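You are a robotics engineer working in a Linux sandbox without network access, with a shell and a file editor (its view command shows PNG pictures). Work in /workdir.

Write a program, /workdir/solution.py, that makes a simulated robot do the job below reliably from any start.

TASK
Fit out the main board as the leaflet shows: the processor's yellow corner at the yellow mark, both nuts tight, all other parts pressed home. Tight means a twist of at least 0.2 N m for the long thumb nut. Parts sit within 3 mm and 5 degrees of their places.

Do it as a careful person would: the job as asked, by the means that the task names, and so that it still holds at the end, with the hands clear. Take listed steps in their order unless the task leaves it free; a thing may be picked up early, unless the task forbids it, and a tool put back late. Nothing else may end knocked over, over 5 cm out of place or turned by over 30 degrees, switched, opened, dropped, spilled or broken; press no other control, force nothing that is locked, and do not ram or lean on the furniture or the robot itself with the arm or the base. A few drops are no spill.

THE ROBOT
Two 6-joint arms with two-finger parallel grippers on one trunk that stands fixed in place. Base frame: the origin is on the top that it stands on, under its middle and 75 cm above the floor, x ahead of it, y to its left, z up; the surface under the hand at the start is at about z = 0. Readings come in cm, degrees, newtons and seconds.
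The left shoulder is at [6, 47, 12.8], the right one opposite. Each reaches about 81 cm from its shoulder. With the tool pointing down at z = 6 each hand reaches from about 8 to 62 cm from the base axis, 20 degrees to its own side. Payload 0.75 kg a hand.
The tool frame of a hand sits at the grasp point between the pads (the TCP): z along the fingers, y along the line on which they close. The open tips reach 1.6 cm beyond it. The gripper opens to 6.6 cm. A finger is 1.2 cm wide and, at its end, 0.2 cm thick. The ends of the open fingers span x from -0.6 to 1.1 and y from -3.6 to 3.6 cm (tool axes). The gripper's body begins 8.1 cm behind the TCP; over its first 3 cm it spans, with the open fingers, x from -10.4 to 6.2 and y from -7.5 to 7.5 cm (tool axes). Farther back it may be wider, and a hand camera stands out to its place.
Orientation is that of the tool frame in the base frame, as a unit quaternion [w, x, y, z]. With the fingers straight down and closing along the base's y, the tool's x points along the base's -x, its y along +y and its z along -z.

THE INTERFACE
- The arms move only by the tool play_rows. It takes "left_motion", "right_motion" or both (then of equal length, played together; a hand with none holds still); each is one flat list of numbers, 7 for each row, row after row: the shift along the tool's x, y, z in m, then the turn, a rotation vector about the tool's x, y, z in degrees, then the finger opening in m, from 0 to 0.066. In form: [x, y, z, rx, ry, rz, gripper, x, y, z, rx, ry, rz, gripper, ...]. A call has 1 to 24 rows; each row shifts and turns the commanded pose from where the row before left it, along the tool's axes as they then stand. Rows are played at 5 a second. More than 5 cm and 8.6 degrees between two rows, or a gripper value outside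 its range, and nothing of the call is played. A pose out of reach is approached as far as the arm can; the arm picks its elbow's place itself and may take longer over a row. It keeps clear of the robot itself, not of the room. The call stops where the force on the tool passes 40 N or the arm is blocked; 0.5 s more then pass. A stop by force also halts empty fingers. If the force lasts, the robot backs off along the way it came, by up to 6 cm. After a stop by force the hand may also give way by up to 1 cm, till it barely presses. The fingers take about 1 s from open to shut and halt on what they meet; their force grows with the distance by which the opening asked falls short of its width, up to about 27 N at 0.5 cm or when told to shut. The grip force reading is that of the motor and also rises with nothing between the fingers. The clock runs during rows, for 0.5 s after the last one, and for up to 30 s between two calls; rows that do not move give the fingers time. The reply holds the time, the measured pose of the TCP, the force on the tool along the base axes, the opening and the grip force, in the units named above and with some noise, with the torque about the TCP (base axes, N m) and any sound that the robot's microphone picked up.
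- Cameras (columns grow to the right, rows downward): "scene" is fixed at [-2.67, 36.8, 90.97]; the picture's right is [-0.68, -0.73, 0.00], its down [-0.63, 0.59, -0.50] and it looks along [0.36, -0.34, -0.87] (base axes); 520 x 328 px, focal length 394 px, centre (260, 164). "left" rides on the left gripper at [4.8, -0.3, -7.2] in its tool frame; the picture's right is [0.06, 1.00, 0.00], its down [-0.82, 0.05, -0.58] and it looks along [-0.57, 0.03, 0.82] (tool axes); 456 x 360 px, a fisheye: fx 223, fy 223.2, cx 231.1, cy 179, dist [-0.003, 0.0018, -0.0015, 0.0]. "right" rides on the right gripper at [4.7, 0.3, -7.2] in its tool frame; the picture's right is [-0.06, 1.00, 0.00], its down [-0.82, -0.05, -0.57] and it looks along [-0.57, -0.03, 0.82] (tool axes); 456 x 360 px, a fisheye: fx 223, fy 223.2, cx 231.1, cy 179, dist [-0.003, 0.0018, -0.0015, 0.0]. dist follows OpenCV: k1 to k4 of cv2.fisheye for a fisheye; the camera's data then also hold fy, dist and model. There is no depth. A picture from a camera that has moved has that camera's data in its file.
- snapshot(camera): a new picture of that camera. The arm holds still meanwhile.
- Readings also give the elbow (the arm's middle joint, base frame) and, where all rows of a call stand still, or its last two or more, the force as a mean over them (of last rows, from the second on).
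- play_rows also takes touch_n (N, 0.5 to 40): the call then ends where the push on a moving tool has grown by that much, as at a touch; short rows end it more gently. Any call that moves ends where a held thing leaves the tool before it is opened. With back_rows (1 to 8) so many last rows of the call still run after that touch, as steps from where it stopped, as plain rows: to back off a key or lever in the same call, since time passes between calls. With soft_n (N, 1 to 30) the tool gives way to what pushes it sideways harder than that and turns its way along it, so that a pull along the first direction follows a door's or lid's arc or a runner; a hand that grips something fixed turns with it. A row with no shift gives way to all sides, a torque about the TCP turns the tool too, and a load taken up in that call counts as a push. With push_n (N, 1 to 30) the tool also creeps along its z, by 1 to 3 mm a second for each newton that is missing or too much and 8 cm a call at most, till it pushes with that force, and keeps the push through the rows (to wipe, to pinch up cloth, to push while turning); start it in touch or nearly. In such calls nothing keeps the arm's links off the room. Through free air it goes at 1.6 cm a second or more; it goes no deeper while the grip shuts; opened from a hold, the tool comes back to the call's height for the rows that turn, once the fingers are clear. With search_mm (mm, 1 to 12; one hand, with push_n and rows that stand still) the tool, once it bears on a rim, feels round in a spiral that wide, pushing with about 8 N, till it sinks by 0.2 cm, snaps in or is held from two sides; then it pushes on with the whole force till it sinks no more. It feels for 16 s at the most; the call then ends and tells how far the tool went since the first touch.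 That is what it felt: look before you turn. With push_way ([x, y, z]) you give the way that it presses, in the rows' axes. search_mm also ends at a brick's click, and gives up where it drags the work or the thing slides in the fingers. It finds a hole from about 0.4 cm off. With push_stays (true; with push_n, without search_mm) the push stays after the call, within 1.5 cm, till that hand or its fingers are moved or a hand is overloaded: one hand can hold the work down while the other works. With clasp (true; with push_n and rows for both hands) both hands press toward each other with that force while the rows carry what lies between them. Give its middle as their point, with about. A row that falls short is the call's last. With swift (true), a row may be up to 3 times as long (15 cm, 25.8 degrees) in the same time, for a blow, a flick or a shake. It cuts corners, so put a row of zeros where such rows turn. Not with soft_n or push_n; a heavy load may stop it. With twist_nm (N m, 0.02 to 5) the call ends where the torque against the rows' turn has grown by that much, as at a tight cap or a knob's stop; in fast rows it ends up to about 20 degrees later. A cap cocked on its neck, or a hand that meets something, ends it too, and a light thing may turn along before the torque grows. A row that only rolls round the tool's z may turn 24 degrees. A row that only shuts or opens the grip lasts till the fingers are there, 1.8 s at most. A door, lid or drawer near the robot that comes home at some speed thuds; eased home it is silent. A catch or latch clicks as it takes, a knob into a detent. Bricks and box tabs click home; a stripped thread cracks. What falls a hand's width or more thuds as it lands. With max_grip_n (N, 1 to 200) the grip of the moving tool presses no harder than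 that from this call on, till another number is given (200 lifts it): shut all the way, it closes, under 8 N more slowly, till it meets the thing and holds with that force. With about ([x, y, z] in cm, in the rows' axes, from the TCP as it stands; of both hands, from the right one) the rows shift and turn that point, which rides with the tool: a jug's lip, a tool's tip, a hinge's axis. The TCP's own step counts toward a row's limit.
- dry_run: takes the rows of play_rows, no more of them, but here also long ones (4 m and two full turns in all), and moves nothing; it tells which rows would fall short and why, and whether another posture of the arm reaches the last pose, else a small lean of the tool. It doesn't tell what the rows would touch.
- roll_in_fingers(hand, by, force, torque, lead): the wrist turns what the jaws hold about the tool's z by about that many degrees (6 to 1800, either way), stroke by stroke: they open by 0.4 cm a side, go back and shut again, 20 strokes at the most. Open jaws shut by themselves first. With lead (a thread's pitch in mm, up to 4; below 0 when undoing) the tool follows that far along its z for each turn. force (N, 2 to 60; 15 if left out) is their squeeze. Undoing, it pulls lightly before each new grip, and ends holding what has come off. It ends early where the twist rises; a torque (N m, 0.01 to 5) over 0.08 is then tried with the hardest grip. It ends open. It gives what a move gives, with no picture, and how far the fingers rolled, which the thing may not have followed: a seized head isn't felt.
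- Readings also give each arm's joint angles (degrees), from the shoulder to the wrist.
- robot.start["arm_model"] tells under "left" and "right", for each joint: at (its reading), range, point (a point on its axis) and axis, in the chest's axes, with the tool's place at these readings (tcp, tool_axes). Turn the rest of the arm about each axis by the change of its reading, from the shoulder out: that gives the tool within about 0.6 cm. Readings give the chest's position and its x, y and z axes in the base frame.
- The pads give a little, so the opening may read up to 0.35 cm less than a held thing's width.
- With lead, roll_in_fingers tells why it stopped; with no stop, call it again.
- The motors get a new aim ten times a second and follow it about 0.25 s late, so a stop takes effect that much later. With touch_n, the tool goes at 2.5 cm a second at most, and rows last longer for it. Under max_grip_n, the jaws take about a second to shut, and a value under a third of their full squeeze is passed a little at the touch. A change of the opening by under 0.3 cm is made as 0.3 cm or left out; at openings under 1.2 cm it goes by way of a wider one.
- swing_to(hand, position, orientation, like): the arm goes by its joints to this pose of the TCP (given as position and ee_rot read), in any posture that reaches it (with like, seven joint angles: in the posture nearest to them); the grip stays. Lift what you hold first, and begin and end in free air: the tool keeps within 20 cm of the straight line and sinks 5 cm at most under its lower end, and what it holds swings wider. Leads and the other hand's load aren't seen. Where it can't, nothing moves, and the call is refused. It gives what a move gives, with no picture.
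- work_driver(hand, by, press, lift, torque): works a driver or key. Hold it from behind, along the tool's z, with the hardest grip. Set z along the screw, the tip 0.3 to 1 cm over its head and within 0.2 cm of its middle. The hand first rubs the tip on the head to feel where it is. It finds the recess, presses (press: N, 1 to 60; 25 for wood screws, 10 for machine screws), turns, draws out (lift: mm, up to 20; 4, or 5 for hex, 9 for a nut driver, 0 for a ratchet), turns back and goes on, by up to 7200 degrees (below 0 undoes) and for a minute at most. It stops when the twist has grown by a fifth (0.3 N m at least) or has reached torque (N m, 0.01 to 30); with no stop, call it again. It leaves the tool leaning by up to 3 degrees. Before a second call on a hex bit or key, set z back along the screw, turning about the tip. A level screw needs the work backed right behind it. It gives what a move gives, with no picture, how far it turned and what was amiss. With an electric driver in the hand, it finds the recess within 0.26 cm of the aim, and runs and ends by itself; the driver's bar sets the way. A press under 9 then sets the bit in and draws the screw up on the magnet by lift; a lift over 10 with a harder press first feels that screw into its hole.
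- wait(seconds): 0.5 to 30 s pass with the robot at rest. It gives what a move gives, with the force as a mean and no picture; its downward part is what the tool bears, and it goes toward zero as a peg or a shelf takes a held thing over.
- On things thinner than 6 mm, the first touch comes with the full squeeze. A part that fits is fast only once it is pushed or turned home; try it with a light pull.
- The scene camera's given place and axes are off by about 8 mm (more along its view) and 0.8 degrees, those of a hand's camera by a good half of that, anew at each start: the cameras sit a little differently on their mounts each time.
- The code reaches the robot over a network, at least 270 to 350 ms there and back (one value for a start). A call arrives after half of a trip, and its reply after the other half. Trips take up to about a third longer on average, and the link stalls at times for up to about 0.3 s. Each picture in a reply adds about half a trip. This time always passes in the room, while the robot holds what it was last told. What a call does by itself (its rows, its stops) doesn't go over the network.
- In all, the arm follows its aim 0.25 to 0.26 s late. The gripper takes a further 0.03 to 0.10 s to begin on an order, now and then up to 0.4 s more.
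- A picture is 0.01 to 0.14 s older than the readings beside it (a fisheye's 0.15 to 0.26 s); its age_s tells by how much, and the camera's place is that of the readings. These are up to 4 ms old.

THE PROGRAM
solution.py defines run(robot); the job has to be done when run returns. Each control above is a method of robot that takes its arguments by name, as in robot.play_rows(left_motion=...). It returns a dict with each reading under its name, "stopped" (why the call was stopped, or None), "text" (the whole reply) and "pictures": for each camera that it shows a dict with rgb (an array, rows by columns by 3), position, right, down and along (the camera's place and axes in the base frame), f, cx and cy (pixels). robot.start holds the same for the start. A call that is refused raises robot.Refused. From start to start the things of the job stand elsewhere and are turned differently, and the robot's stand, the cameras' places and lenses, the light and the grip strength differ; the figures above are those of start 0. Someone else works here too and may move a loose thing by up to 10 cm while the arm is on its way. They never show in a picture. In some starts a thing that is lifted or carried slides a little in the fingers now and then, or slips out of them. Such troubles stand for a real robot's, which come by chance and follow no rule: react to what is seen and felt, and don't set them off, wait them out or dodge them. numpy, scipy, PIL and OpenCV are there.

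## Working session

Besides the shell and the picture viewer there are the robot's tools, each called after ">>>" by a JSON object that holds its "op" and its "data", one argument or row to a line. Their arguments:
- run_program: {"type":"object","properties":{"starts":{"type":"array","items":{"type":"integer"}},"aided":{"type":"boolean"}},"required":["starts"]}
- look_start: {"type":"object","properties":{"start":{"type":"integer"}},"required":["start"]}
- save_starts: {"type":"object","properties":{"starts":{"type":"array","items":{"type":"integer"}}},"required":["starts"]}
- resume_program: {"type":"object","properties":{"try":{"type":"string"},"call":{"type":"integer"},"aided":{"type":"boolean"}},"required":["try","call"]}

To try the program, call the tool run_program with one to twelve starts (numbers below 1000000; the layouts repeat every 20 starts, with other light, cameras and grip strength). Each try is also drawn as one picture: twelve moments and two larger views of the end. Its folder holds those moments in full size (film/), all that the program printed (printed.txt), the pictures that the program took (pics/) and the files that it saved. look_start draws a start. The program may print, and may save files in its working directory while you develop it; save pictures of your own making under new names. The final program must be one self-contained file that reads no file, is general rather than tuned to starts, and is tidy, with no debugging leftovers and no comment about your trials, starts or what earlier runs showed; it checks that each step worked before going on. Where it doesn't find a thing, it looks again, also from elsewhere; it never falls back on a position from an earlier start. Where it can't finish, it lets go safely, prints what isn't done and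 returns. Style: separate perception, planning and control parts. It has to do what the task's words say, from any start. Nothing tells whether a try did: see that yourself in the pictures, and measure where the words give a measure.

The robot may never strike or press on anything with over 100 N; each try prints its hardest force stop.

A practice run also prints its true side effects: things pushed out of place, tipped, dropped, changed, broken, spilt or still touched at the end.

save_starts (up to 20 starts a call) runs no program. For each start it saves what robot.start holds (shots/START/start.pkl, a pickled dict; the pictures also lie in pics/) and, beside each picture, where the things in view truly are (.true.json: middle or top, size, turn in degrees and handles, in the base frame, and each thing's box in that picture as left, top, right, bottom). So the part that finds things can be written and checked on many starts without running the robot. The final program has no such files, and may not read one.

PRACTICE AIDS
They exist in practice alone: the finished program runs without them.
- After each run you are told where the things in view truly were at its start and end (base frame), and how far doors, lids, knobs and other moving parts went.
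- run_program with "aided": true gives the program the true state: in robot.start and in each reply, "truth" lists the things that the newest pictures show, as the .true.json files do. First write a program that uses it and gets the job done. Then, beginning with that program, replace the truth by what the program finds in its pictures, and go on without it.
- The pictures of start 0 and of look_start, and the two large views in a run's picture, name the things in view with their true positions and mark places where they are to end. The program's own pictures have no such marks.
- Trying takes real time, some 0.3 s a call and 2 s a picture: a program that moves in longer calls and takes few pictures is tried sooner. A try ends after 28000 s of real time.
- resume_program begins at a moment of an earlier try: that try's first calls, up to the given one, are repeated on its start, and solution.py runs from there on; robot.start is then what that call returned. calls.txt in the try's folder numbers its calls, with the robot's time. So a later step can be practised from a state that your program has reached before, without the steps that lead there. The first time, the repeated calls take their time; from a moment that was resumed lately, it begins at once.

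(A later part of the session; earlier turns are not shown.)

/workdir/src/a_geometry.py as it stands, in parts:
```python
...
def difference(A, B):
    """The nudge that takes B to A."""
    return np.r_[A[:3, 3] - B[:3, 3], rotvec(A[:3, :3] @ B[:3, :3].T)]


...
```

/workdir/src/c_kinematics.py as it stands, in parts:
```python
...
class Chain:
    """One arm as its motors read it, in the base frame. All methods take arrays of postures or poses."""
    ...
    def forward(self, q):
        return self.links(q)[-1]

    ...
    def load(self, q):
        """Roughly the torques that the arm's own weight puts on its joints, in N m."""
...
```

```bash
cd /workdir; cat dev/eng.py dev/cal.py dev/parts.py dev/survey5.py; cat > dev/t7.py <<'E'
import sys; sys.path.insert(0,'/workdir/dev')
from eng import *
np.set_printoptions(precision=2,suppress=True,linewidth=200)
st=pickle.load(open('/workdir/shots/0/start.pkl','rb'))
for s in (0,):
  log=pickle.load(open(f'/workdir/runs/007_start{s}/log.pkl','rb'))
  for side,tag,q,q0,q1,aim,lag,F,t in log[:48]:
    c=Chain(st['arm_model'][side],np.array(st['chest position']))
    d=difference(c.forward(q1),c.forward(q))
    print(side[0],tag.ljust(5),'mv',np.degrees(q-q0),'err',np.degrees(q1-q),'mm',d[:3]*10,'t',t)
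E
python3 dev/t7.py
```

```text
"""exec the src pieces into this namespace, plus dev helpers"""
import glob as _g, pickle, sys, time, os
os.environ.setdefault('OPENBLAS_NUM_THREADS','1'); os.environ.setdefault('OMP_NUM_THREADS','1')
for _f in sorted(_g.glob('/workdir/src/[a-z]_*.py')): exec(compile(open(_f).read(),_f,'exec'))
sys.path.insert(0,'/workdir/dev')
from show import grid, load, snaps
np.set_printoptions(precision=3,suppress=True,linewidth=170)
def overlay(view,bodies,others=[],scale=3,centre=None,half=60,cols=[(255,0,0),(0,255,0),(255,0,255),(0,255,255)]):
    im=np.clip(view.rgb,0,255).astype(np.uint8); o=np.zeros(2)
    if centre is not None:
        c=view.project(np.array(centre,float)) if len(centre)==3 else np.array(centre); o=np.round(c)-half
        im=cv2.warpAffine(im,np.array([[1,0,-o[0]],[0,1,-o[1]]],float),(2*half,2*half))
    im=cv2.resize(im,None,fx=scale,fy=scale,interpolation=cv2.INTER_CUBIC)
    for k,(s,M) in enumerate(bodies):
        e=visible_edges(view,s,M,others+[b for j,b in enumerate(bodies) if j!=k]); uv=(view.project(apply(M,s.points[e.index]))-o+0.5)*scale-0.5
        for u,v in np.round(uv).astype(int):
            if 0<=u<im.shape[1]-1 and 0<=v<im.shape[0]-1: im[v:v+1+(scale>2),u:u+1+(scale>2)]=cols[k%len(cols)]
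    return im
def fit_shape(build,P,obs,free,iters=(3,2,2,1.5,1.5),sig=0.1,pose_info=None,spacing=0.15):
    """obs: list of [views, M, others]; poses refined too. P dict is updated."""
    P0=dict(P)
    for reach in iters:
        S=Solid(build(P),spacing); D=[]
        for k in free:
            c=np.vstack([p.corners for p in build({**P,k:P[k]+0.001})]); d=(c-S.corners)/0.001
            D.append(d[S.ends[:,0]]*(1-S.share)+d[S.ends[:,1]]*S.share)
        D=np.array(D); n=len(free); H=np.eye(n)/sig**2; g=np.array([P0[k]-P[k] for k in free])/sig**2; rs=[]
        for ob in obs:
            views,M,others=ob[:3]
            if pose_info is not None: M=ob[1]=fit_pose(views,S,M,others,pose_info,(reach,reach)).pose
            Hl=np.zeros((n+6,n+6)); gl=np.zeros(n+6)
            for v in views:
                e=visible_edges(v,S,M,others); pts,gr,off,w=measure_edges(v,S,M,e,reach)
                J=np.hstack([np.einsum('knc,nc->nk',D[:,e.index],gr@M[:3,:3]),gr,np.cross(pts-M[:3,3],gr)])
                w=w/(1+(off/(0.4*reach))**2)**2/0.49; Hl+=J.T@(J*w[:,None]); gl+=J.T@(w*off); rs.append(np.abs(off[w>0.1]))
            A=Hl[n:,n:]+(pose_info if pose_info is not None else np.eye(6)*1e12)
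            H+=Hl[:n,:n]-Hl[:n,n:]@np.linalg.solve(A,Hl[n:,:n]); g+=gl[:n]-Hl[:n,n:]@np.linalg.solve(A,gl[n:])
        st=np.linalg.solve(H,g)
        for k,s in zip(free,st): P[k]=P[k]+1.3*s
    sd=np.sqrt(np.diag(np.linalg.inv(H)))
    print('med px',np.median(np.concatenate(rs)).round(3),' '.join(f'{k}={P[k]:.3f}'+('?' if s>0.02 else '') for k,s in zip(free,sd)))
    return P
def ortho(views,x0,x1,y0,y1,z,cell=0.05,ticks=2,best=True):
    """rows: x from x1 (top) down to x0; columns y from y1 (left) to y0"""
    xs=np.arange(x1,x0,-cell); ys=np.arange(y1,y0,-cell); P=np.dstack(np.meshgrid(xs,ys,[z],indexing='ij')); out=np.zeros(P.shape,np.float32); sc=np.full(P.shape[:2],-1e9)
    for v in views:
        uv=v.project(P); d=v.pose[:3,3]-P; r=np.linalg.norm(d,axis=-1); s=np.where(v.shows(uv),(d[...,2]/r)**4/r,-1e9); m=s>sc
        out[m]=cv2.remap(v.rgb,uv[...,0].astype(np.float32),uv[...,1].astype(np.float32),cv2.INTER_CUBIC)[m]; sc[m]=s[m]
    out=np.clip(out,0,255).astype(np.uint8)
    for x in np.arange(np.ceil(x0/ticks)*ticks,x1,ticks):
        r=int(round((x1-x)/cell)); cv2.putText(out,f'{x:g}',(0,r+4),0,0.4,(255,0,0),1)
        for y in np.arange(np.ceil(y0/ticks)*ticks,y1,ticks):
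            c=int(round((y1-y)/cell)); out[max(r-1,0):r+1,max(c-1,0):c+1]=(255,0,0)
    for y in np.arange(np.ceil(y0/ticks)*ticks,y1,ticks): cv2.putText(out,f'{y:g}',(int((y1-y)/cell)-8,out.shape[0]-3),0,0.4,(255,0,0),1)
    return out
def save(im,name): cv2.imwrite(f'/workdir/v/{name}.png',np.clip(im,0,255).astype(np.uint8)[...,::-1])
def look(v,c,half=2.0,n=240,up=(0,0,1)):
    c=np.asarray(c,float); a=unit(c-v.pose[:3,3]); u=np.array(up,float)
    if abs(a@u)>0.97: u=np.array([1.,0,0])
    r=unit(np.cross(a,u)); d=np.cross(a,r); g=np.linspace(-half,half,n)
    uv=v.project(c+g[None,:,None]*r+g[:,None,None]*d).astype(np.float32)
    return cv2.remap(v.rgb,uv[...,0],uv[...,1],cv2.INTER_CUBIC)
from eng import *
from ba import fmask
def campose(p): return pose(Rotation.from_matrix(np.c_[p['right'],p['down'],p['along']]).as_matrix(),p['position'])
MOUNT={'left':pose(rot(np.radians([-28.05,-26.4,83.63])),[4.76,-0.28,-7.17]),'right':pose(rot(np.radians([-26.85,-28.52,90.26])),[4.74,0.28,-7.28])}
def calibrate(run,verbose=True):
    S=snaps(load(run)); st=pickle.load(open(f'/workdir/shots/{int(run.split("start")[1])%20}/start.pkl','rb'))
    chains={s:Chain(st['arm_model'][s],np.array(st['chest position'])) for s in SIDES}; C=Calibration(chains,MOUNT); lens=Lens(S[0][3])
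    masks={}
    for s in SIDES:
        g=np.array([e[3]['rgb'].max(2) for e in S if e[1]==s and e[4]['width']>6]); m=(np.percentile(g,85,axis=0)>130).astype(np.uint8)
        masks[s]=cv2.erode(cv2.morphologyEx(m,cv2.MORPH_CLOSE,np.ones((5,5))),np.ones((5,5)))>0
    V=[]; first=True
    for e in S:
        s=e[1]; q=chains[s].inverse(campose(e[3])@inv(MOUNT[s])); t=time.time()
        v=View(e[3]['rgb'].astype(np.float32),lens,C.camera(s,q),masks[s]); v.q=q; v.side=s; v.tag=e[2]; v.e=e; v.fit=None; V.append(v)
        if e[2] in('finger','other','stand','grip','leaf'): continue
        if first:
            best=None
            for K in find_kit(v):
                C.stand=inv(K); v.pose=C.camera(s,q); f=locate_camera(v,C.doubt(s,q),GROUND)
                if f and (best is None or f.support>best[0].support): best=f,C.stand
            f,C.stand=best; v.pose=C.camera(s,q); first=False
        else: f=locate_camera(v,C.doubt(s,q),GROUND)
        if f is None: continue
        d=difference(f.pose,v.pose); ok=f.support>0.45 and f.count>150
        if verbose: print(s[0],e[2][:8],f.count,round(f.support,2),d[:3].round(2),np.degrees(d[3:]).round(2),round(time.time()-t,2),'' if ok else 'REJ')
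        if ok: C.learn(s,q,f.pose,f.information); v.fit=f
    for v in V:
        v.model=v.pose=C.camera(v.side,v.q)
        if v.fit:
            W=np.linalg.inv(C.doubt(v.side,v.q)); v.pose=nudge(v.pose,np.linalg.solve(W+v.fit.information,v.fit.information@difference(v.fit.pose,v.pose)))
    return C,V
if __name__=='__main__':
    for run in sys.argv[1:]:
        C,V=calibrate(run,run==sys.argv[1]); print(run,'base',C.base()[:3,3],np.degrees(rotvec(C.base())),sum(v.fit is not None for v in V),len(V))
        for y in C.x[6:].reshape(2,-1): print('  off',np.degrees(y[:6]),'give',np.degrees(y[6:12]),'cam',y[12:15],np.degrees(y[15:]))
        d=np.array([difference(v.pose,v.model) for v in V if v.fit]); print('  rms',np.sqrt((d[:,:3]**2).mean(0)),np.degrees(np.sqrt((d[:,3:]**2).mean(0))))
        pickle.dump((C.x,C.stand,[(v.pose,v.model,v.q,v.free) for v in V]),open(f'/workdir/runs/{run}/cal.pkl','wb'))
def cached(run):
    x,stand,L=pickle.load(open(f'/workdir/runs/{run}/cal.pkl','rb')); S=snaps(load(run)); lens=Lens(S[0][3]); st=pickle.load(open(f'/workdir/shots/{int(run.split("start")[1])%20}/start.pkl','rb'))
    C=Calibration({s:Chain(st['arm_model'][s],np.array(st['chest position'])) for s in SIDES},MOUNT); C.x,C.stand=x,stand; V=[]
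    for e,(M,Mm,q,fr) in zip(S,L):
        v=View(e[3]['rgb'].astype(np.float32),lens,M,fr); v.q=q; v.side=e[1]; v.tag=e[2]; v.e=e; v.run=run; V.append(v)
    return C,V
def truth_of(v):
    T=v.e[4]['truth'] or []
    return T
def kit_truth(run):
    import json
    s=int(run.split('start')[1])%20; T=json.load(open(f'/workdir/shots/{s}/pics/000_scene.true.json'))['things']; dy=[t for t in T if t['name']=='processor'][0]['centre'][1]+16.5
    return np.array([37.5,3+dy,0])
RUNS=['005_start0','005_start4','005_start14']
def closeups(name,runs=RUNS):
    out=[]
    for run in runs:
        C,V=cached(run); o=kit_truth(run); vs=[v for v in V if v.tag==name]
        for k in range(0,len(vs),4):
            T=[t for v in vs[k:k+4] for t in truth_of(v) if t['name']==name]
            if not T: continue
            t=min(T,key=lambda t:sum(np.linalg.norm(v.project(np.array(t['centre'])-o)-[231,130]) for v in vs[k:k+4]))
            out.append((vs[k:k+4],np.array(t['centre'])-o,t,V))
    return out
from cal import *
I=np.eye(4); ENV=[(KIT,I)]+GROUND
CUBE=[r.as_matrix() for r in Rotation.create_group('O')]
BRASS=(205,165,65)
def module(c): return lambda P:[box(0,0,P['l'],P['w'],P['f'],P['h'],c),box(0,0,P['fl'],P['fw'],0,P['f'],(70,70,74))]
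def plug(c): return lambda P:[box(0,0,P['l'],P['w'],P['f'],P['h'],c),box(0,0,P['fl'],P['fw'],0,P['f'],(150,152,158))]
beeper=lambda P:[disc(0,0,P['d'],P['f'],P['h'],(75,75,78)),box(0,0,P['fl'],P['fl'],0,P['f'],(68,68,70))]
cooler=lambda P:[box(0,0,P['l'],P['l'],P['f'],P['h'],(170,130,50)),box(0,0,1.4,1.4,0,P['f'],(60,60,62))]
nut=lambda P:[disc(0,0,P['D'],P['f'],P['h'],BRASS),disc(0,0,P['d'],0,P['f'],BRASS),disc(0,0,P['b'],-0.01,P['h']+0.01,(40,30,15),10)]
fan=lambda P:[box(0,0,P['l'],P['l'],0,P['h'],(62,62,65)),disc(0,0,P['d'],0.1,P['h']+0.01,WHITE)]
proc=lambda P:[box(0,0,P['l'],P['l'],0,P['f'],(70,150,85)),box(0,0,P['L'],P['L'],P['f'],P['h'],(190,192,198)),prism([(-P['a'],P['a']),(-P['a'],P['b']),(-P['b'],P['a'])],P['f'],P['h']+0.01,YELLOW)]
def sink(P):
    return [box(0,0,P['l'],P['l'],0,P['h'],(215,218,224)),box(0,0,P['i'],P['i'],1,P['h']+0.01,(130,132,136)),box(0,0,P['ew'],P['el'],P['e0'],P['e1'],(215,218,224))]+[disc(0,s*P['hy'],P['hd'],P['e0'],P['e1']+0.01,(100,98,90),10) for s in(-1,1)]
def card(c): return lambda P:[box(0,0,P['l'],P['t'],P['f'],P['b'],c),box(0,0,P['l'],P['bt'],P['b'],P['h'],c),box(P['tx'],0,P['tl'],P['t'],0,P['f'],GOLD),
    box(P['px'],-P['pt']/2,P['pl'],P['pt'],P['p0'],P['p1'],(200,200,205)),box(P['cx'],-0.12,P['cl'],0.1,P['cz']-P['cl']/2,P['cz']+P['cl']/2,(70,70,72)),box(P['dx'],0.12,P['dl'],0.1,P['dz']-P['dl']/2,P['dz']+P['dl']/2,(70,70,72))]
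mP=dict(l=2.2,w=1.4,f=0.7,h=2.3,fl=1.6,fw=0.6)
SPEC={'module':([('orange firmware module',module((240,140,65))),('purple security module',module((150,90,205))),('teal flash module',module((60,185,175)))],mP),
'plug':([('yellow loopback plug',plug(YELLOW))],dict(l=1.2,w=1.7,f=0.7,h=3.1,fl=0.45,fw=1.2)),
'beeper':([('black beeper',beeper)],dict(d=1.4,f=0.7,h=2.1,fl=0.8)),
'cooler':([('chipset cooler',cooler)],dict(l=2.4,f=0.7,h=2.1)),
'nut':([('long thumb nut',nut)],dict(D=2.3,d=1.25,f=2.55,h=3.7,b=0.6)),
'fan':([('processor fan',fan)],dict(l=5.4,h=1.5,d=1.55)),
'proc':([('processor',proc)],dict(l=3.8,f=0.15,L=3.15,h=0.5,a=1.55,b=0.4)),
'sink':([('heat sink',sink)],dict(l=6,h=3,i=5.5,ew=1.8,el=12,e0=0.2,e1=0.5,hy=5,hd=0.75)),
'card':([('red sound card',card((215,65,60))),('green network card',card((65,165,85)))],dict(l=7.6,t=0.16,f=0.6,b=4.6,bt=0.8,h=5.4,tx=0,tl=5,px=2.95,pt=1.3,pl=1.7,p0=2.85,p1=4.55,cx=-1.2,cl=1.6,cz=2.5,dx=-1,dl=1.0,dz=2.2))}
if __name__=='__main__':
  ims=[]; out=pickle.load(open('partobs.pkl','rb')) if os.path.exists('partobs.pkl') else {}
  for kind in sys.argv[1:]:
    L,P=SPEC[kind]; P=dict(P); obs=[]; out[kind]=[]
    for name,b in L:
        S=Solid(b(P),0.15); mid=(S.low+S.high)/2
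        for vs,c,t,V in closeups(name):
            vv=[v for v in V if v.tag not in('finger','other','stand') and np.linalg.norm(v.pose[:3,3]-c)<22 and v.shows(v.project(c))]
            vv=vs+[v for v in vv if not any(v is w for w in vs)][:6]
            best=None
            for R in CUBE:
                R=turn(Z,t['yaw'])@R
                if (abs(R[2,2])>0.5)!=(t['tilt']<45) or (t['tilt']<45 and R[2,2]<0): continue
                for tl in([0] if kind not in('card','nut','beeper') else [0,10,-10] if kind!='beeper' else [0,30,60]):
                    Rr=R@turn(X if kind!='beeper' else Z,tl); M=pose(Rr,c-Rr@mid); f=fit_pose(vs,S,M,GROUND,spread(0.3,10),(8,6,4,3,2))
                    if best is None or f.support>best.support: best=f
            obs.append([vv,best.pose,ENV,b,c,name]); print(name,round(best.support,2),(apply(best.pose,mid)-c).round(2),end='; ')
    print()
    # joint fit: one builder per colour
    Ps=[]
    for name,b in L:
        Q=dict(P); o=[x for x in obs if x[5]==name]; fit_shape(b,Q,o,[k for k in Q],(3,2,2,1.5,1.5,1.5),pose_info=spread(0.3,10))
        for x in o:
            out[kind].append((name,x[0][0].run,x[1])); S=Solid(b(Q),0.1)
            if len(ims)<18: ims+=[overlay(v,[(S,x[1])],ENV,3 if S.radius<5 else 2,x[4],50 if S.radius<5 else 75) for v in x[0][1:2]]
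  pickle.dump(out,open('partobs.pkl','wb')); grid(ims,6,'a')
import sys; sys.path.insert(0,'/workdir/dev')
import eng as E
from base import *
def run(robot):
    log=[]
    try: run2(robot,log)
    finally: save(log)
def run2(robot,log):
    dy=[t for t in robot.start['truth'] if t['name']=='processor'][0]['centre'][1]+16.5
    pass; L=Arm(robot,'left',log); R=Arm(robot,'right',log); rng=np.random.default_rng(0)
    for A in L,R: A.c=E.Chain(robot.start['arm_model'][A.side],np.array(robot.start['chest position']))
    def jmove(A,M,still=2):
        q0=A.c.inverse(A.cmd); q1=A.c.inverse(M); P=A.c.forward(q0+(q1-q0)*np.linspace(0,1,200)[:,None]); P[-1]=M
        rows=[]; last=A.cmd
        for i,Q in enumerate(P):
            if i==199 or np.linalg.norm(Q[:3,3]-last[:3,3])>3.5 or E.angle(inv(last)@Q)>7.2:
                D=inv(last)@Q; last=Q; rows.append([*(D[:3,3]/100),*np.degrees(logR(D[:3,:3])),A.grip])
        A.play(rows+[[0,0,0,0,0,0,A.grip]]*still); A.cmd=M.copy()
    def via(A,M,tag):
        if A.c.margin(A.c.inverse(M))<0: return
        if np.linalg.norm(A.cmd[:3,3]-M[:3,3])>10 and A.cmd[2,3]<11:
            jmove(A,T(A.cmd[:3,:3],A.cmd[:3,3]+[0,0,3]) if A.c.margin(A.c.inverse(T(A.cmd[:3,:3],A.cmd[:3,3]+[0,0,3])))>0 else A.cmd,0)
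        jmove(A,M); A.snap(tag)
    body=np.array([[x,y,z] for x in(-10.4,6.2) for y in(-7.5,7.5) for z in(-8.1,-11)]+[[0,3.6,1.6],[0,-3.6,1.6]])
    def views(A,X,n,d,zmin):
        C=[]
        for _ in range(3000):
            Rm=rot(np.r_[rng.normal(0,0.4,2),0])@rz(rng.uniform(-180,180))@DOWN
            dirn=E.unit(np.array([-4.8,0,7.2])+[rng.uniform(0,5),rng.uniform(-1,1),0])
            cam=X-Rm@dirn*d; M=T(Rm,cam-Rm@np.array([4.8,0,-7.2])); B=body@Rm.T+M[:3,3]
            if A.c.margin(A.c.inverse(M))<6 or B[-2:,2].min()<zmin or B[:8,2].min()<zmin+4 or (B[:,0]-0.42*B[:,2]).max()>53 or B[:,0].min()<12: continue
            C.append((M,E.unit(cam-X)))
        out=[]
        while C and len(out)<n:
            q=A.c.inverse(out[-1][0] if out else A.cmd)
            sc=[min([np.linalg.norm(v-o[1]) for o in out]+[0.9])-0.15*np.abs(A.c.inverse(M)-q).max()+(0.5*v[2] if not out else 0) for M,v in C]
            out.append(C[int(np.argmax(sc))])
        return [o[0] for o in out]
    truth=robot.start['truth']
    for A,O,sg in [(L,R,1),(R,L,-1)]:
        jmove(O,T(DOWN,[25,-sg*32,22]))
        for (x,y,z,a,b,c) in [(36,8,18,0,0,0),(36,8,16,30,0,0),(32,2,11,15,-25,0),(30,2,11,-25,0,0),(36,4,10,0,0,60),(39,8,10,10,-20,-110),(39,12,10,0,20,-60),(38,0,10,0,-25,10)]:
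            via(A,T(rx(sg*b)@ry(a)@rz(sg*c)@DOWN,[x,sg*y+dy*0.7,z]),'board')
        for (x,y,z,a,c) in ([(26,14,16,15,0),(34,28,16,10,0),(46,28,14,10,0),(32,24,13,10,-70)] if sg>0 else [(28,-20,15,15,0),(42,-22,15,10,0),(34,-22,12,10,70)]):
            via(A,T(ry(a)@rz(c)@DOWN,[x,y+dy,z]),'over')
        seen=set()
        for t in sorted(truth,key=lambda t:t['centre'][0]):
            if (t['centre'][1]>-9+dy)!=(sg>0) or 'shirt' in t['name'] or t['name'] in seen: continue
            if 'nut' not in t['name']: seen.add(t['name'])
            big=max(t['size'])>5
            for M in views(A,np.array(t['centre']),4,17 if big else 15,6.5): via(A,M,t['name'])
        jmove(A,T(DOWN,[34,sg*25,20]))
        jmove(A,T(DOWN,[30,sg*20,14]),1); q=A.c.inverse(A.cmd)
        if sg>0:
            for k,s in enumerate([1]*8+[-1]*12+[0]*2+[1]*10):
                q=q+np.radians(0.25)*s*np.array([0.3,1,1,1,1,1]); M=A.c.forward(q); D=inv(A.cmd)@M; A.cmd=M
                r=A.play([[*(D[:3,3]/100),*np.degrees(logR(D[:3,:3])),A.grip]]+[[0,0,0,0,0,0,A.grip]]*(1 if s else 20)); log.append(('stair',q.copy(),A.c.inverse(A.pose),A.force))
        jmove(A,T(rz(-sg*30)@ry(-50)@DOWN,[45,sg*38,30]))
        for w in [6.6,5,3.5,2,1,0]:
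            A.setgrip(w); A.play([[0,0,0,0,0,0,A.grip]]*4); A.snap('finger')
        A.setgrip(6.6)
    jmove(R,T(rx(45)@rz(-90)@DOWN,[36,-14,22]))
    for c in [0,-45,-90]:
        jmove(L,T(rz(c)@DOWN,[30,14,10])); R.snap('other'); log.append(('otherpose',L.pose.copy()))
    jmove(L,T(DOWN,[30,30,20])); jmove(R,T(rz(110)@ry(-30)@DOWN,[24,-16,24])); R.snap('stand')
    save(log)
l big   mv [ -1.69  19.62  -7.06  -0.08 -13.38  -1.92] err [-0.03  0.53 -0.3  -0.08  0.41  0.1 ] mm [-0.6 -0.1 -3. ] t 1.9
l fix   mv [ 0.03 -0.53  0.3   0.08 -0.41 -0.1 ] err [-0.05  0.48 -0.2   0.21 -0.01  0.03] mm [ 0.7 -0.4 -3.1] t 3.2
l fix   mv [ 0.05 -0.48  0.2  -0.21  0.01 -0.03] err [ 0.1  -0.22  0.04 -0.38 -0.11 -0.18] mm [-0.2 -0.5  1.7] t 4.5
l small mv [-0.09  0.24 -0.22  0.38  0.27  0.18] err [ 0.04 -0.36  0.44  0.28 -0.29 -0.23] mm [0.55 1.46 0.83] t 6.0
l small mv [-0.08  0.45 -0.53 -0.28  0.28  0.2 ] err [-0.14 -0.4   0.22  0.02  0.02 -0.37] mm [-1.43  0.04  2.27] t 7.2
l small mv [ 0.4   0.33  0.14 -0.02 -0.31  0.63] err [-0.1   0.18 -0.25 -0.11  0.3   0.15] mm [-0.96 -0.74 -0.26] t 8.7
l small mv [-0.32 -0.3   0.27  0.11 -0.21 -0.57] err [ 0.29  0.23 -0.13  0.07 -0.02  0.51] mm [ 2.52  1.25 -1.35] t 10.2
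l small mv [-0.38 -0.42  0.74 -0.07 -0.41 -0.59] err [-0.11  0.46 -0.3   0.3   0.04 -0.51] mm [ 0.69 -0.74 -2.4 ] t 11.4
l small mv [ 0.26 -0.19 -0.37 -0.3   0.35  0.66] err [-0.03 -0.15  0.34 -0.26 -0.13  0.24] mm [-1.52  0.05 -0.42] t 12.9
l up    mv [ 0.16 -0.72 -4.75  0.26  5.42 -0.11] err [-0.02  0.36 -0.41  0.14  0.22  0.2 ] mm [ 0.8 -0.5 -1. ] t 14.3
l down  mv [ 0.02  0.28  3.96 -0.14 -4.42 -0.2 ] err [-0.01 -0.26  0.24 -0.05 -0.23  0.23] mm [-0.3  0.   1. ] t 16.2
l last  mv [ 0.01  0.48  0.56  0.05 -0.79 -0.23] err [-0.   -0.42 -0.06 -0.01 -0.09  0.23] mm [ 0.4 -0.6  3.9] t 17.7
l up    mv [ 0.   -0.44 -4.29  0.01  5.31 -0.23] err [ 0.07  0.3   0.11 -0.2  -0.12  0.31] mm [-0.1 -0.1 -3.2] t 19.1
l down  mv [-0.07  0.34  3.44  0.2  -4.08 -0.31] err [-0.12 -0.24  0.15  0.35 -0.03 -0.52] mm [-0.2  0.5  1.3] t 20.8
l last  mv [ 0.12  0.46  0.65 -0.35 -0.99  0.52] err [-0.04  0.01 -0.39 -0.26  0.43  0.12] mm [-0.8 -0.9  1.9] t 22.2
l big   mv [ 16.54  -2.68  11.95 -34.66 -26.13 -57.  ] err [ 0.16  0.41  0.05 -0.06 -0.05  0.15] mm [ 0.9  1.1 -4. ] t 26.1
l fix   mv [-0.16 -0.41 -0.05  0.06  0.05 -0.15] err [-0.18 -0.01  0.02 -0.11 -0.22 -0.57] mm [-0.7 -1.6  0.3] t 27.4
l fix   mv [ 0.18  0.01 -0.02  0.11  0.22  0.57] err [-0.09 -0.13 -0.18  0.46  0.34  0.18] mm [-0.6  0.2  1.4] t 28.6
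l small mv [ 0.25  0.08  0.3  -0.52 -0.3   0.02] err [ 0.03 -0.05  0.6  -0.63 -0.78  0.47] mm [ 0.01 -0.25 -1.75] t 30.1
l small mv [-0.15  0.41 -1.32  0.8   1.01 -0.84] err [ 0.05 -0.35 -0.01  0.21  0.23 -0.3 ] mm [-0.14  0.9   2.88] t 31.8
l small mv [ 0.    0.25  0.44 -0.35 -0.48  0.58] err [-0.04  0.03 -0.19  0.05 -0.3  -0.01] mm [ 1.52 -0.91  0.99] t 33.2
l small mv [-0.19 -0.37  0.51  0.01  0.2  -0.21] err [ 0.2   0.18  0.41 -0.31  0.79  0.61] mm [-3.09  2.55 -4.16] t 34.7
l small mv [-0.18 -0.19 -0.29  0.26 -0.86 -0.52] err [ 0.19 -0.02 -0.09  0.19 -0.7   0.1 ] mm [4.11 0.75 0.99] t 36.1
l small mv [-0.    0.21 -0.34 -0.13  1.   -0.1 ] err [-0.15 -0.23  0.31 -0.33  0.17 -0.01] mm [-2.95 -0.76  0.67] t 37.6
l up    mv [ 0.07 -1.51 -3.36  2.13  3.76 -3.27] err [-0.03  0.73 -0.99  0.61  0.75 -0.48] mm [ 1.5 -0.5 -2.2] t 39.1
l down  mv [ 0.03  0.59  3.61 -2.05 -4.02  3.1 ] err [ 0.03 -0.53  0.36 -0.07 -0.45  0.15] mm [0.4 0.5 3.2] t 41.0
l last  mv [-0.03  0.91  0.23 -0.32 -0.34  0.52] err [ 0.05 -0.53  0.69 -0.58 -0.41  0.25] mm [-1.3  0.4  1.9] t 42.4
l up    mv [-0.05 -1.17 -3.89  2.41  4.47 -3.54] err [ 0.01  0.7  -0.32  0.22  0.37 -0.18] mm [ 0.3  0.1 -5.2] t 43.9
l down  mv [-0.01  0.62  2.94 -1.66 -3.64  2.8 ] err [-0.13 -0.32 -0.24  0.12  0.02  0.18] mm [ 0.1 -1.2  4.3] t 45.7
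l last  mv [ 0.13  0.7   0.82 -0.51 -0.81  0.49] err [ 0.02 -0.31  0.38 -0.32 -0.4   0.23] mm [-0.2 -0.   1.3] t 47.4
l big   mv [-24.04   7.01  -7.28  82.99   1.92 216.58] err [-0.04  0.23 -0.29  0.62  0.38 -0.85] mm [1.4 0.3 0.7] t 57.4
l fix   mv [ 0.04 -0.23  0.29 -0.62 -0.38  0.85] err [ 0.01  0.24 -0.2  -0.25  0.19  0.5 ] mm [-0.1  0.  -1.7] t 58.6
l fix   mv [-0.01 -0.24  0.2   0.25 -0.19 -0.5 ] err [-0.01  0.22  0.09  0.02  0.03 -0.2 ] mm [-0.3  0.4 -2.7] t 59.9
l small mv [-0.07 -0.33 -0.08 -0.07  0.1   0.22] err [ 0.06  0.1   0.13  0.17 -0.44 -0.35] mm [ 0.68 -0.54 -1.34] t 61.3
l small mv [ 0.11  0.32 -1.05 -0.44  0.65  0.93] err [-0.13 -0.3   0.05 -0.23  0.48  0.2 ] mm [-1.69  0.81  1.98] t 62.8
l small mv [ 0.25 -0.04  0.84  0.5  -0.95 -0.6 ] err [ 0.01 -0.04  0.38  0.51 -0.61 -0.44] mm [ 0.48 -0.54 -0.72] t 64.5
l small mv [-0.16 -0.43  0.03 -0.52  0.76  0.37] err [ 0.14 -0.2   0.25 -0.02 -0.19  0.12] mm [0.58 1.15 0.45] t 65.7
l small mv [ 0.1   0.61 -0.57  0.03 -0.04 -0.  ] err [-0.12  0.01 -0.88 -0.43  0.68  0.88] mm [-0.16 -1.78  4.27] t 67.2
l small mv [-0.33 -0.12  1.    0.49 -0.37 -1.24] err [ 0.11  0.13 -0.42  0.17 -0.1  -0.47] mm [ 2.05 -0.99  1.71] t 68.7
l up    mv [ 0.03 -1.71 -2.66 -2.36  3.2   4.61] err [-0.04  0.42  0.6  -0.08  0.   -0.21] mm [-1.6  1.6 -8.1] t 70.1
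l down  mv [ 0.04  0.97  1.78  1.81 -2.6  -3.02] err [-0.03 -0.43 -0.57  0.    0.42  0.33] mm [ 0.8 -0.8  7.7] t 71.8
l last  mv [ 0.03  0.82  1.09  0.45 -1.04 -1.14] err [ 0.02 -0.25  0.79  0.31 -0.71 -0.44] mm [-0.6  0.6 -1.6] t 73.6
l up    mv [-0.02 -1.53 -3.69 -2.49  3.92  4.48] err [ 0.04  0.4   0.27 -0.04  0.01 -0.26] mm [-0.3  1.1 -5.8] t 75.3
l down  mv [-0.04  0.98  2.1   1.77 -2.61 -2.97] err [ 0.05 -0.12 -1.26 -0.35  0.7   0.69] mm [ 1.9 -1.8  8.1] t 76.9
l last  mv [-0.05  0.52  1.78  0.8  -1.32 -1.51] err [ 0.02 -0.22  0.57  0.   -0.65 -0.19] mm [-0.8 -0.1 -1.1] t 78.8
l big   mv [  -4.29  -34.95   39.49  -47.77   11.23 -111.53] err [-0.35 -0.3   0.31  0.35 -0.07 -0.59] mm [-1.4  0.9  0.2] t 83.7
l fix   mv [ 0.35  0.3  -0.31 -0.35  0.07  0.59] err [-0.08 -0.08  0.26  0.14  0.04  0.28] mm [-0.7  1.4 -0.8] t 85.0
l fix   mv [ 0.08  0.08 -0.26 -0.14 -0.04 -0.28] err [-0.01  0.1  -0.12  0.1   0.08  0.36] mm [ 0.4 -0.2  0. ] t 86.2
```

```bash
cd /workdir; cat > dev/t7.py <<'E'
import sys; sys.path.insert(0,'/workdir/dev')
from eng import *
np.set_printoptions(precision=2,suppress=True,linewidth=200,formatter={'float':lambda v:f'{v:5.2f}'})
for s in (0,):
  log=pickle.load(open(f'/workdir/runs/007_start{s}/log.pkl','rb'))
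  pa=None
  for side,tag,q,q0,q1,aim,lag,F,t in log[:46]:
    if pa is None: pa=aim
    print(side[0],tag.ljust(5),'daim',np.degrees(aim-pa),'dq',np.degrees(q1-q0),'aim-q',np.degrees(aim-q1),F); pa=aim
E
python3 dev/t7.py; head -30 runs/007_start0/calls.txt | cut -c1-300
```

```text
l big   daim [ 0.00  0.00  0.00  0.00  0.00  0.00] dq [-1.72 20.15 -7.37 -0.17 -12.96 -1.82] aim-q [-0.07  0.07  0.00 -0.12 -0.61 -0.30] [-7.60 11.00 -0.40]
l fix   daim [ 0.00 -1.73  0.90  0.48 -0.41 -0.10] dq [-0.02 -0.05  0.11  0.30 -0.42 -0.07] aim-q [-0.05 -1.61  0.80  0.07 -0.61 -0.33] [10.10 -12.80 -1.30]
l fix   daim [ 0.25 -0.48  0.20 -0.61  0.00 -0.03] dq [ 0.15 -0.70  0.24 -0.59 -0.11 -0.21] aim-q [ 0.05 -1.39  0.76  0.05 -0.50 -0.15] [10.80 -14.30  0.40]
l small daim [-0.29  1.44 -0.82  0.78  0.67  0.00] dq [-0.05 -0.12  0.22  0.65 -0.01 -0.05] aim-q [-0.19  0.17 -0.28  0.17  0.19 -0.10] [-7.70 10.50 -2.20]
l small daim [-0.08  0.45 -0.53 -0.68  0.28  0.00] dq [-0.22  0.06 -0.31 -0.26  0.30 -0.17] aim-q [-0.05  0.57 -0.50 -0.25  0.17  0.08] [-9.60 11.90 -2.80]
l small daim [ 0.60  0.33  0.74 -0.02 -0.71  1.03] dq [ 0.30  0.51 -0.11 -0.13 -0.01  0.78] aim-q [ 0.24  0.39  0.35 -0.14 -0.53  0.32] [-2.10  1.30  3.60]
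l small daim [-0.52 -1.50  0.27  0.51 -0.21 -0.97] dq [-0.03 -0.06  0.14  0.18 -0.22 -0.06] aim-q [-0.25 -1.05  0.48  0.19 -0.51 -0.59] [ 2.80 -3.70 -2.50]
l small daim [-0.38 -0.42  0.74  0.00 -0.41 -0.59] dq [-0.49  0.04  0.44  0.23 -0.36 -1.10] aim-q [-0.14 -1.50  0.77 -0.04 -0.56 -0.08] [12.10 -15.00 -0.10]
l small daim [ 0.46 -0.19 -0.97 -0.70  0.75  1.06] dq [ 0.22 -0.34 -0.03 -0.56  0.22  0.90] aim-q [ 0.09 -1.35 -0.16 -0.19 -0.02  0.08] [ 1.10 -0.80 -5.80]
l up    daim [ 0.16 -0.72 -4.75  0.66  5.42  0.00] dq [ 0.14 -0.36 -5.16  0.40  5.64  0.09] aim-q [ 0.11 -1.71  0.24  0.07 -0.25 -0.00] [ 2.20 -2.80 -6.40]
l down  daim [ 0.02  1.48  4.56 -0.54 -4.82  0.00] dq [ 0.01  0.02  4.20 -0.19 -4.65  0.03] aim-q [ 0.12 -0.25  0.60 -0.28 -0.42 -0.03] [ 3.20 -4.50  3.80]
l last  daim [ 0.01  0.48  0.56  0.00 -0.79  0.00] dq [ 0.01  0.06  0.50  0.04 -0.88 -0.00] aim-q [ 0.12  0.16  0.67 -0.32 -0.32 -0.03] [ 0.30 -1.20  4.40]
l up    daim [ 0.00 -1.64 -4.89  0.00  5.71  0.00] dq [ 0.07 -0.14 -4.18 -0.19  5.20  0.08] aim-q [ 0.06 -1.34 -0.05 -0.13  0.19 -0.12] [ 1.10 -0.50 -6.70]
l down  daim [-0.27  1.54  4.04  0.60 -4.48 -0.71] dq [-0.19  0.10  3.60  0.55 -4.11 -0.83] aim-q [-0.02  0.10  0.40 -0.07 -0.18  0.00] [ 3.10 -2.50  4.40]
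l last  daim [ 0.32  0.46  0.65 -0.75 -0.99  0.92] dq [ 0.09  0.47  0.26 -0.60 -0.57  0.64] aim-q [ 0.22  0.09  0.79 -0.22 -0.61  0.28] [ 0.10 -0.60  3.80]
l big   daim [16.54 -3.88 11.95 -34.66 -26.13 -57.40] dq [16.70 -2.27 11.99 -34.72 -26.17 -56.85] aim-q [ 0.05 -1.52  0.74 -0.16 -0.56 -0.27] [13.40 -10.40 -1.70]
l fix   daim [-0.36 -0.41 -0.65  0.00  0.00 -0.15] dq [-0.34 -0.42 -0.02 -0.05 -0.18 -0.72] aim-q [ 0.04 -1.51  0.12 -0.11 -0.38  0.30] [ 3.50 -2.30 -6.00]
l fix   daim [ 0.38  0.00 -0.02  0.51  0.62  0.97] dq [ 0.09 -0.11 -0.21  0.57  0.56  0.75] aim-q [ 0.33 -1.39  0.30 -0.17 -0.32  0.52] [-0.30 -0.30 -6.20]
l small daim [ 0.25  1.28  0.90 -0.92 -0.70  0.02] dq [ 0.29  0.03  0.91 -1.15 -1.09  0.49] aim-q [ 0.30 -0.14  0.30  0.06  0.06  0.05] [ 4.30 -2.80  2.90]
l small daim [-0.35  0.41 -1.92  1.20  1.41 -1.24] dq [-0.11  0.06 -1.33  1.01  1.24 -1.14] aim-q [ 0.05  0.21 -0.29  0.25  0.23 -0.05] [-11.40  7.10 -0.70]
l small daim [ 0.00  0.25  1.04 -0.75 -0.88  0.98] dq [-0.03  0.28  0.25 -0.30 -0.78  0.57] aim-q [ 0.08  0.17  0.50 -0.20  0.13  0.36] [-0.20  0.20  4.10]
l small daim [-0.19 -1.57  0.51  0.00  0.60  0.00] dq [ 0.01 -0.19  0.93 -0.31  0.98  0.40] aim-q [-0.12 -1.20  0.09  0.11 -0.26 -0.04] [ 4.50 -3.10 -3.40]
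l small daim [-0.18 -0.19 -0.89  0.66 -1.26 -0.92] dq [ 0.01 -0.22 -0.38  0.46 -1.56 -0.42] aim-q [-0.31 -1.18 -0.41  0.31  0.04 -0.54] [ 7.70 -5.40 -4.30]
l small daim [-0.00  1.41 -0.34 -0.53  1.40 -0.10] dq [-0.15 -0.02 -0.03 -0.47  1.17 -0.11] aim-q [-0.16  0.25 -0.72  0.25  0.27 -0.53] [-8.40  6.70 -1.20]
l up    daim [ 0.27 -2.71 -3.36  2.53  3.76 -3.27] dq [ 0.04 -0.78 -4.35  2.74  4.51 -3.75] aim-q [ 0.07 -1.68  0.27  0.04 -0.48 -0.04] [ 2.20 -1.60 -6.60]
l down  daim [ 0.03  1.79  4.21 -2.45 -4.42  3.50] dq [ 0.06  0.06  3.97 -2.11 -4.47  3.26] aim-q [ 0.04  0.05  0.51 -0.29 -0.42  0.20] [ 3.60 -2.10  3.50]
l last  daim [-0.23  0.91  0.23 -0.32 -0.34  0.52] dq [ 0.02  0.38  0.92 -0.91 -0.75  0.77] aim-q [-0.20  0.58 -0.18  0.29 -0.02 -0.04] [ 0.60  1.00  4.50]
l up    daim [-0.05 -2.37 -4.49  2.81  4.87 -3.94] dq [-0.04 -0.46 -4.22  2.63  4.84 -3.72] aim-q [-0.21 -1.32 -0.45  0.47  0.02 -0.26] [ 1.70 -1.80 -5.80]
l down  daim [-0.01  1.82  3.54 -2.06 -4.04  3.20] dq [-0.13  0.29  2.71 -1.54 -3.63  2.98] aim-q [-0.08  0.20  0.38 -0.05 -0.40 -0.04] [ 0.70 -0.30  4.90]
l last  daim [ 0.33  0.70  0.82 -0.51 -0.81  0.49] dq [ 0.14  0.39  1.21 -0.83 -1.21  0.72] aim-q [ 0.10  0.51 -0.00  0.27  0.00 -0.27] [ 0.40 -0.50  4.10]
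l big   daim [-24.24  7.01 -7.88 83.39  2.32 216.58] dq [-24.08  7.24 -7.57 83.61  2.30 215.74] aim-q [-0.06  0.29 -0.31  0.05  0.02  0.58] [-1.90  2.50  2.80]
l fix   daim [ 0.24 -1.43  0.89 -1.02 -0.78  0.85] dq [ 0.05  0.01  0.09 -0.86 -0.19  1.35] aim-q [ 0.13 -1.15  0.49 -0.11 -0.57  0.08] [ 7.30 -13.20 -2.20]
l fix   daim [ 0.00 -0.24  0.20  0.65 -0.19 -0.90] dq [-0.03 -0.02  0.29  0.27 -0.16 -0.70] aim-q [ 0.15 -1.37  0.40  0.27 -0.60 -0.13] [ 8.50 -14.90 -3.10]
l small daim [-0.27 -0.33 -0.68  0.00  0.50  0.00] dq [-0.01 -0.23  0.04  0.10 -0.34 -0.12] aim-q [-0.11 -1.48 -0.33  0.17  0.24 -0.00] [ 5.10 -6.60 -6.30]
l small daim [ 0.31  1.52 -1.05 -0.84  0.65  1.33] dq [-0.02  0.03 -1.00 -0.67  1.14  1.13] aim-q [ 0.22  0.02 -0.38  0.00 -0.24  0.19] [-4.90  9.20 -2.10]
l small daim [ 0.25 -1.24  1.44  0.90 -1.35 -1.00] dq [ 0.26 -0.08  1.22  1.01 -1.56 -1.04] aim-q [ 0.21 -1.14 -0.16 -0.11 -0.03  0.23] [ 8.50 -16.60 -2.30]
l small daim [-0.36 -0.43  0.03 -0.92  1.16  0.77] dq [-0.02 -0.63  0.28 -0.54  0.57  0.49] aim-q [-0.13 -0.94 -0.41 -0.49  0.56  0.51] [ 8.60 -15.10 -4.80]
l small daim [ 0.30  1.81 -1.17  0.00  0.00  0.00] dq [-0.01  0.62 -1.46 -0.40  0.64  0.87] aim-q [ 0.19  0.25 -0.13 -0.09 -0.07 -0.36] [-7.20 13.20 -0.90]
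l small daim [-0.53 -1.32  1.60  0.89 -0.77 -1.64] dq [-0.22  0.00  0.59  0.65 -0.47 -1.70] aim-q [-0.12 -1.08  0.89  0.14 -0.37 -0.30] [ 6.20 -10.30  0.60]
l up    daim [ 0.23 -1.71 -3.26 -2.76  3.60  5.01] dq [-0.01 -1.29 -2.06 -2.43  3.20  4.40] aim-q [ 0.12 -1.50 -0.32 -0.18  0.02  0.31] [ 1.90 -2.20 -7.00]
l down  daim [ 0.04  2.17  2.38  2.21 -3.00 -3.42] dq [ 0.01  0.53  1.21  1.81 -2.18 -2.69] aim-q [ 0.15  0.14  0.85  0.22 -0.79 -0.41] [ 0.40 -0.80  4.30]
l last  daim [ 0.03  0.82  1.09  0.45 -1.04 -1.14] dq [ 0.05  0.58  1.88  0.76 -1.74 -1.58] aim-q [ 0.13  0.39  0.06 -0.09 -0.08  0.02] [-1.90  3.70  3.00]
l up    daim [ 0.00 -2.73 -4.29 -2.89  4.32  4.88] dq [ 0.01 -1.13 -3.42 -2.54  3.93  4.22] aim-q [ 0.11 -1.22 -0.81 -0.45  0.31  0.69] [ 0.80 -2.10 -7.20]
l down  daim [-0.24  2.18  2.70  2.17 -3.01 -3.37] dq [ 0.01  0.86  0.85  1.42 -1.91 -2.27] aim-q [-0.13  0.11  1.05  0.30 -0.79 -0.41] [-0.30  0.10  4.30]
l last  daim [-0.05  0.52  1.78  0.80 -1.32 -1.51] dq [-0.03  0.29  2.35  0.81 -1.96 -1.70] aim-q [-0.15  0.33  0.48  0.30 -0.15 -0.21] [ 0.40 -2.20  3.70]
l big   daim [-4.29 -36.15 39.49 -48.17 11.63 -111.53] dq [-4.65 -35.25 39.80 -47.42 11.17 -112.12] aim-q [ 0.20 -0.57  0.16 -0.45  0.32  0.38] [ 5.60 -9.50 -2.70]
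1 1.9 s play_rows
2 3.2 s play_rows
3 4.5 s play_rows
4 6.0 s play_rows
5 7.2 s play_rows
6 8.7 s play_rows
7 10.2 s play_rows
8 11.4 s play_rows
9 12.9 s play_rows
10 14.3 s play_rows
11 16.2 s play_rows
12 17.7 s play_rows
13 19.1 s play_rows
14 20.8 s play_rows
15 22.2 s play_rows
16 26.1 s play_rows
17 27.4 s play_rows
18 28.6 s play_rows
19 30.1 s play_rows
20 31.8 s play_rows
21 33.2 s play_rows
22 34.7 s play_rows
23 36.1 s play_rows
24 37.6 s play_rows
25 39.1 s play_rows
26 41.0 s play_rows
27 42.4 s play_rows
28 43.9 s play_rows
29 45.7 s play_rows
30 47.4 s play_rows
```

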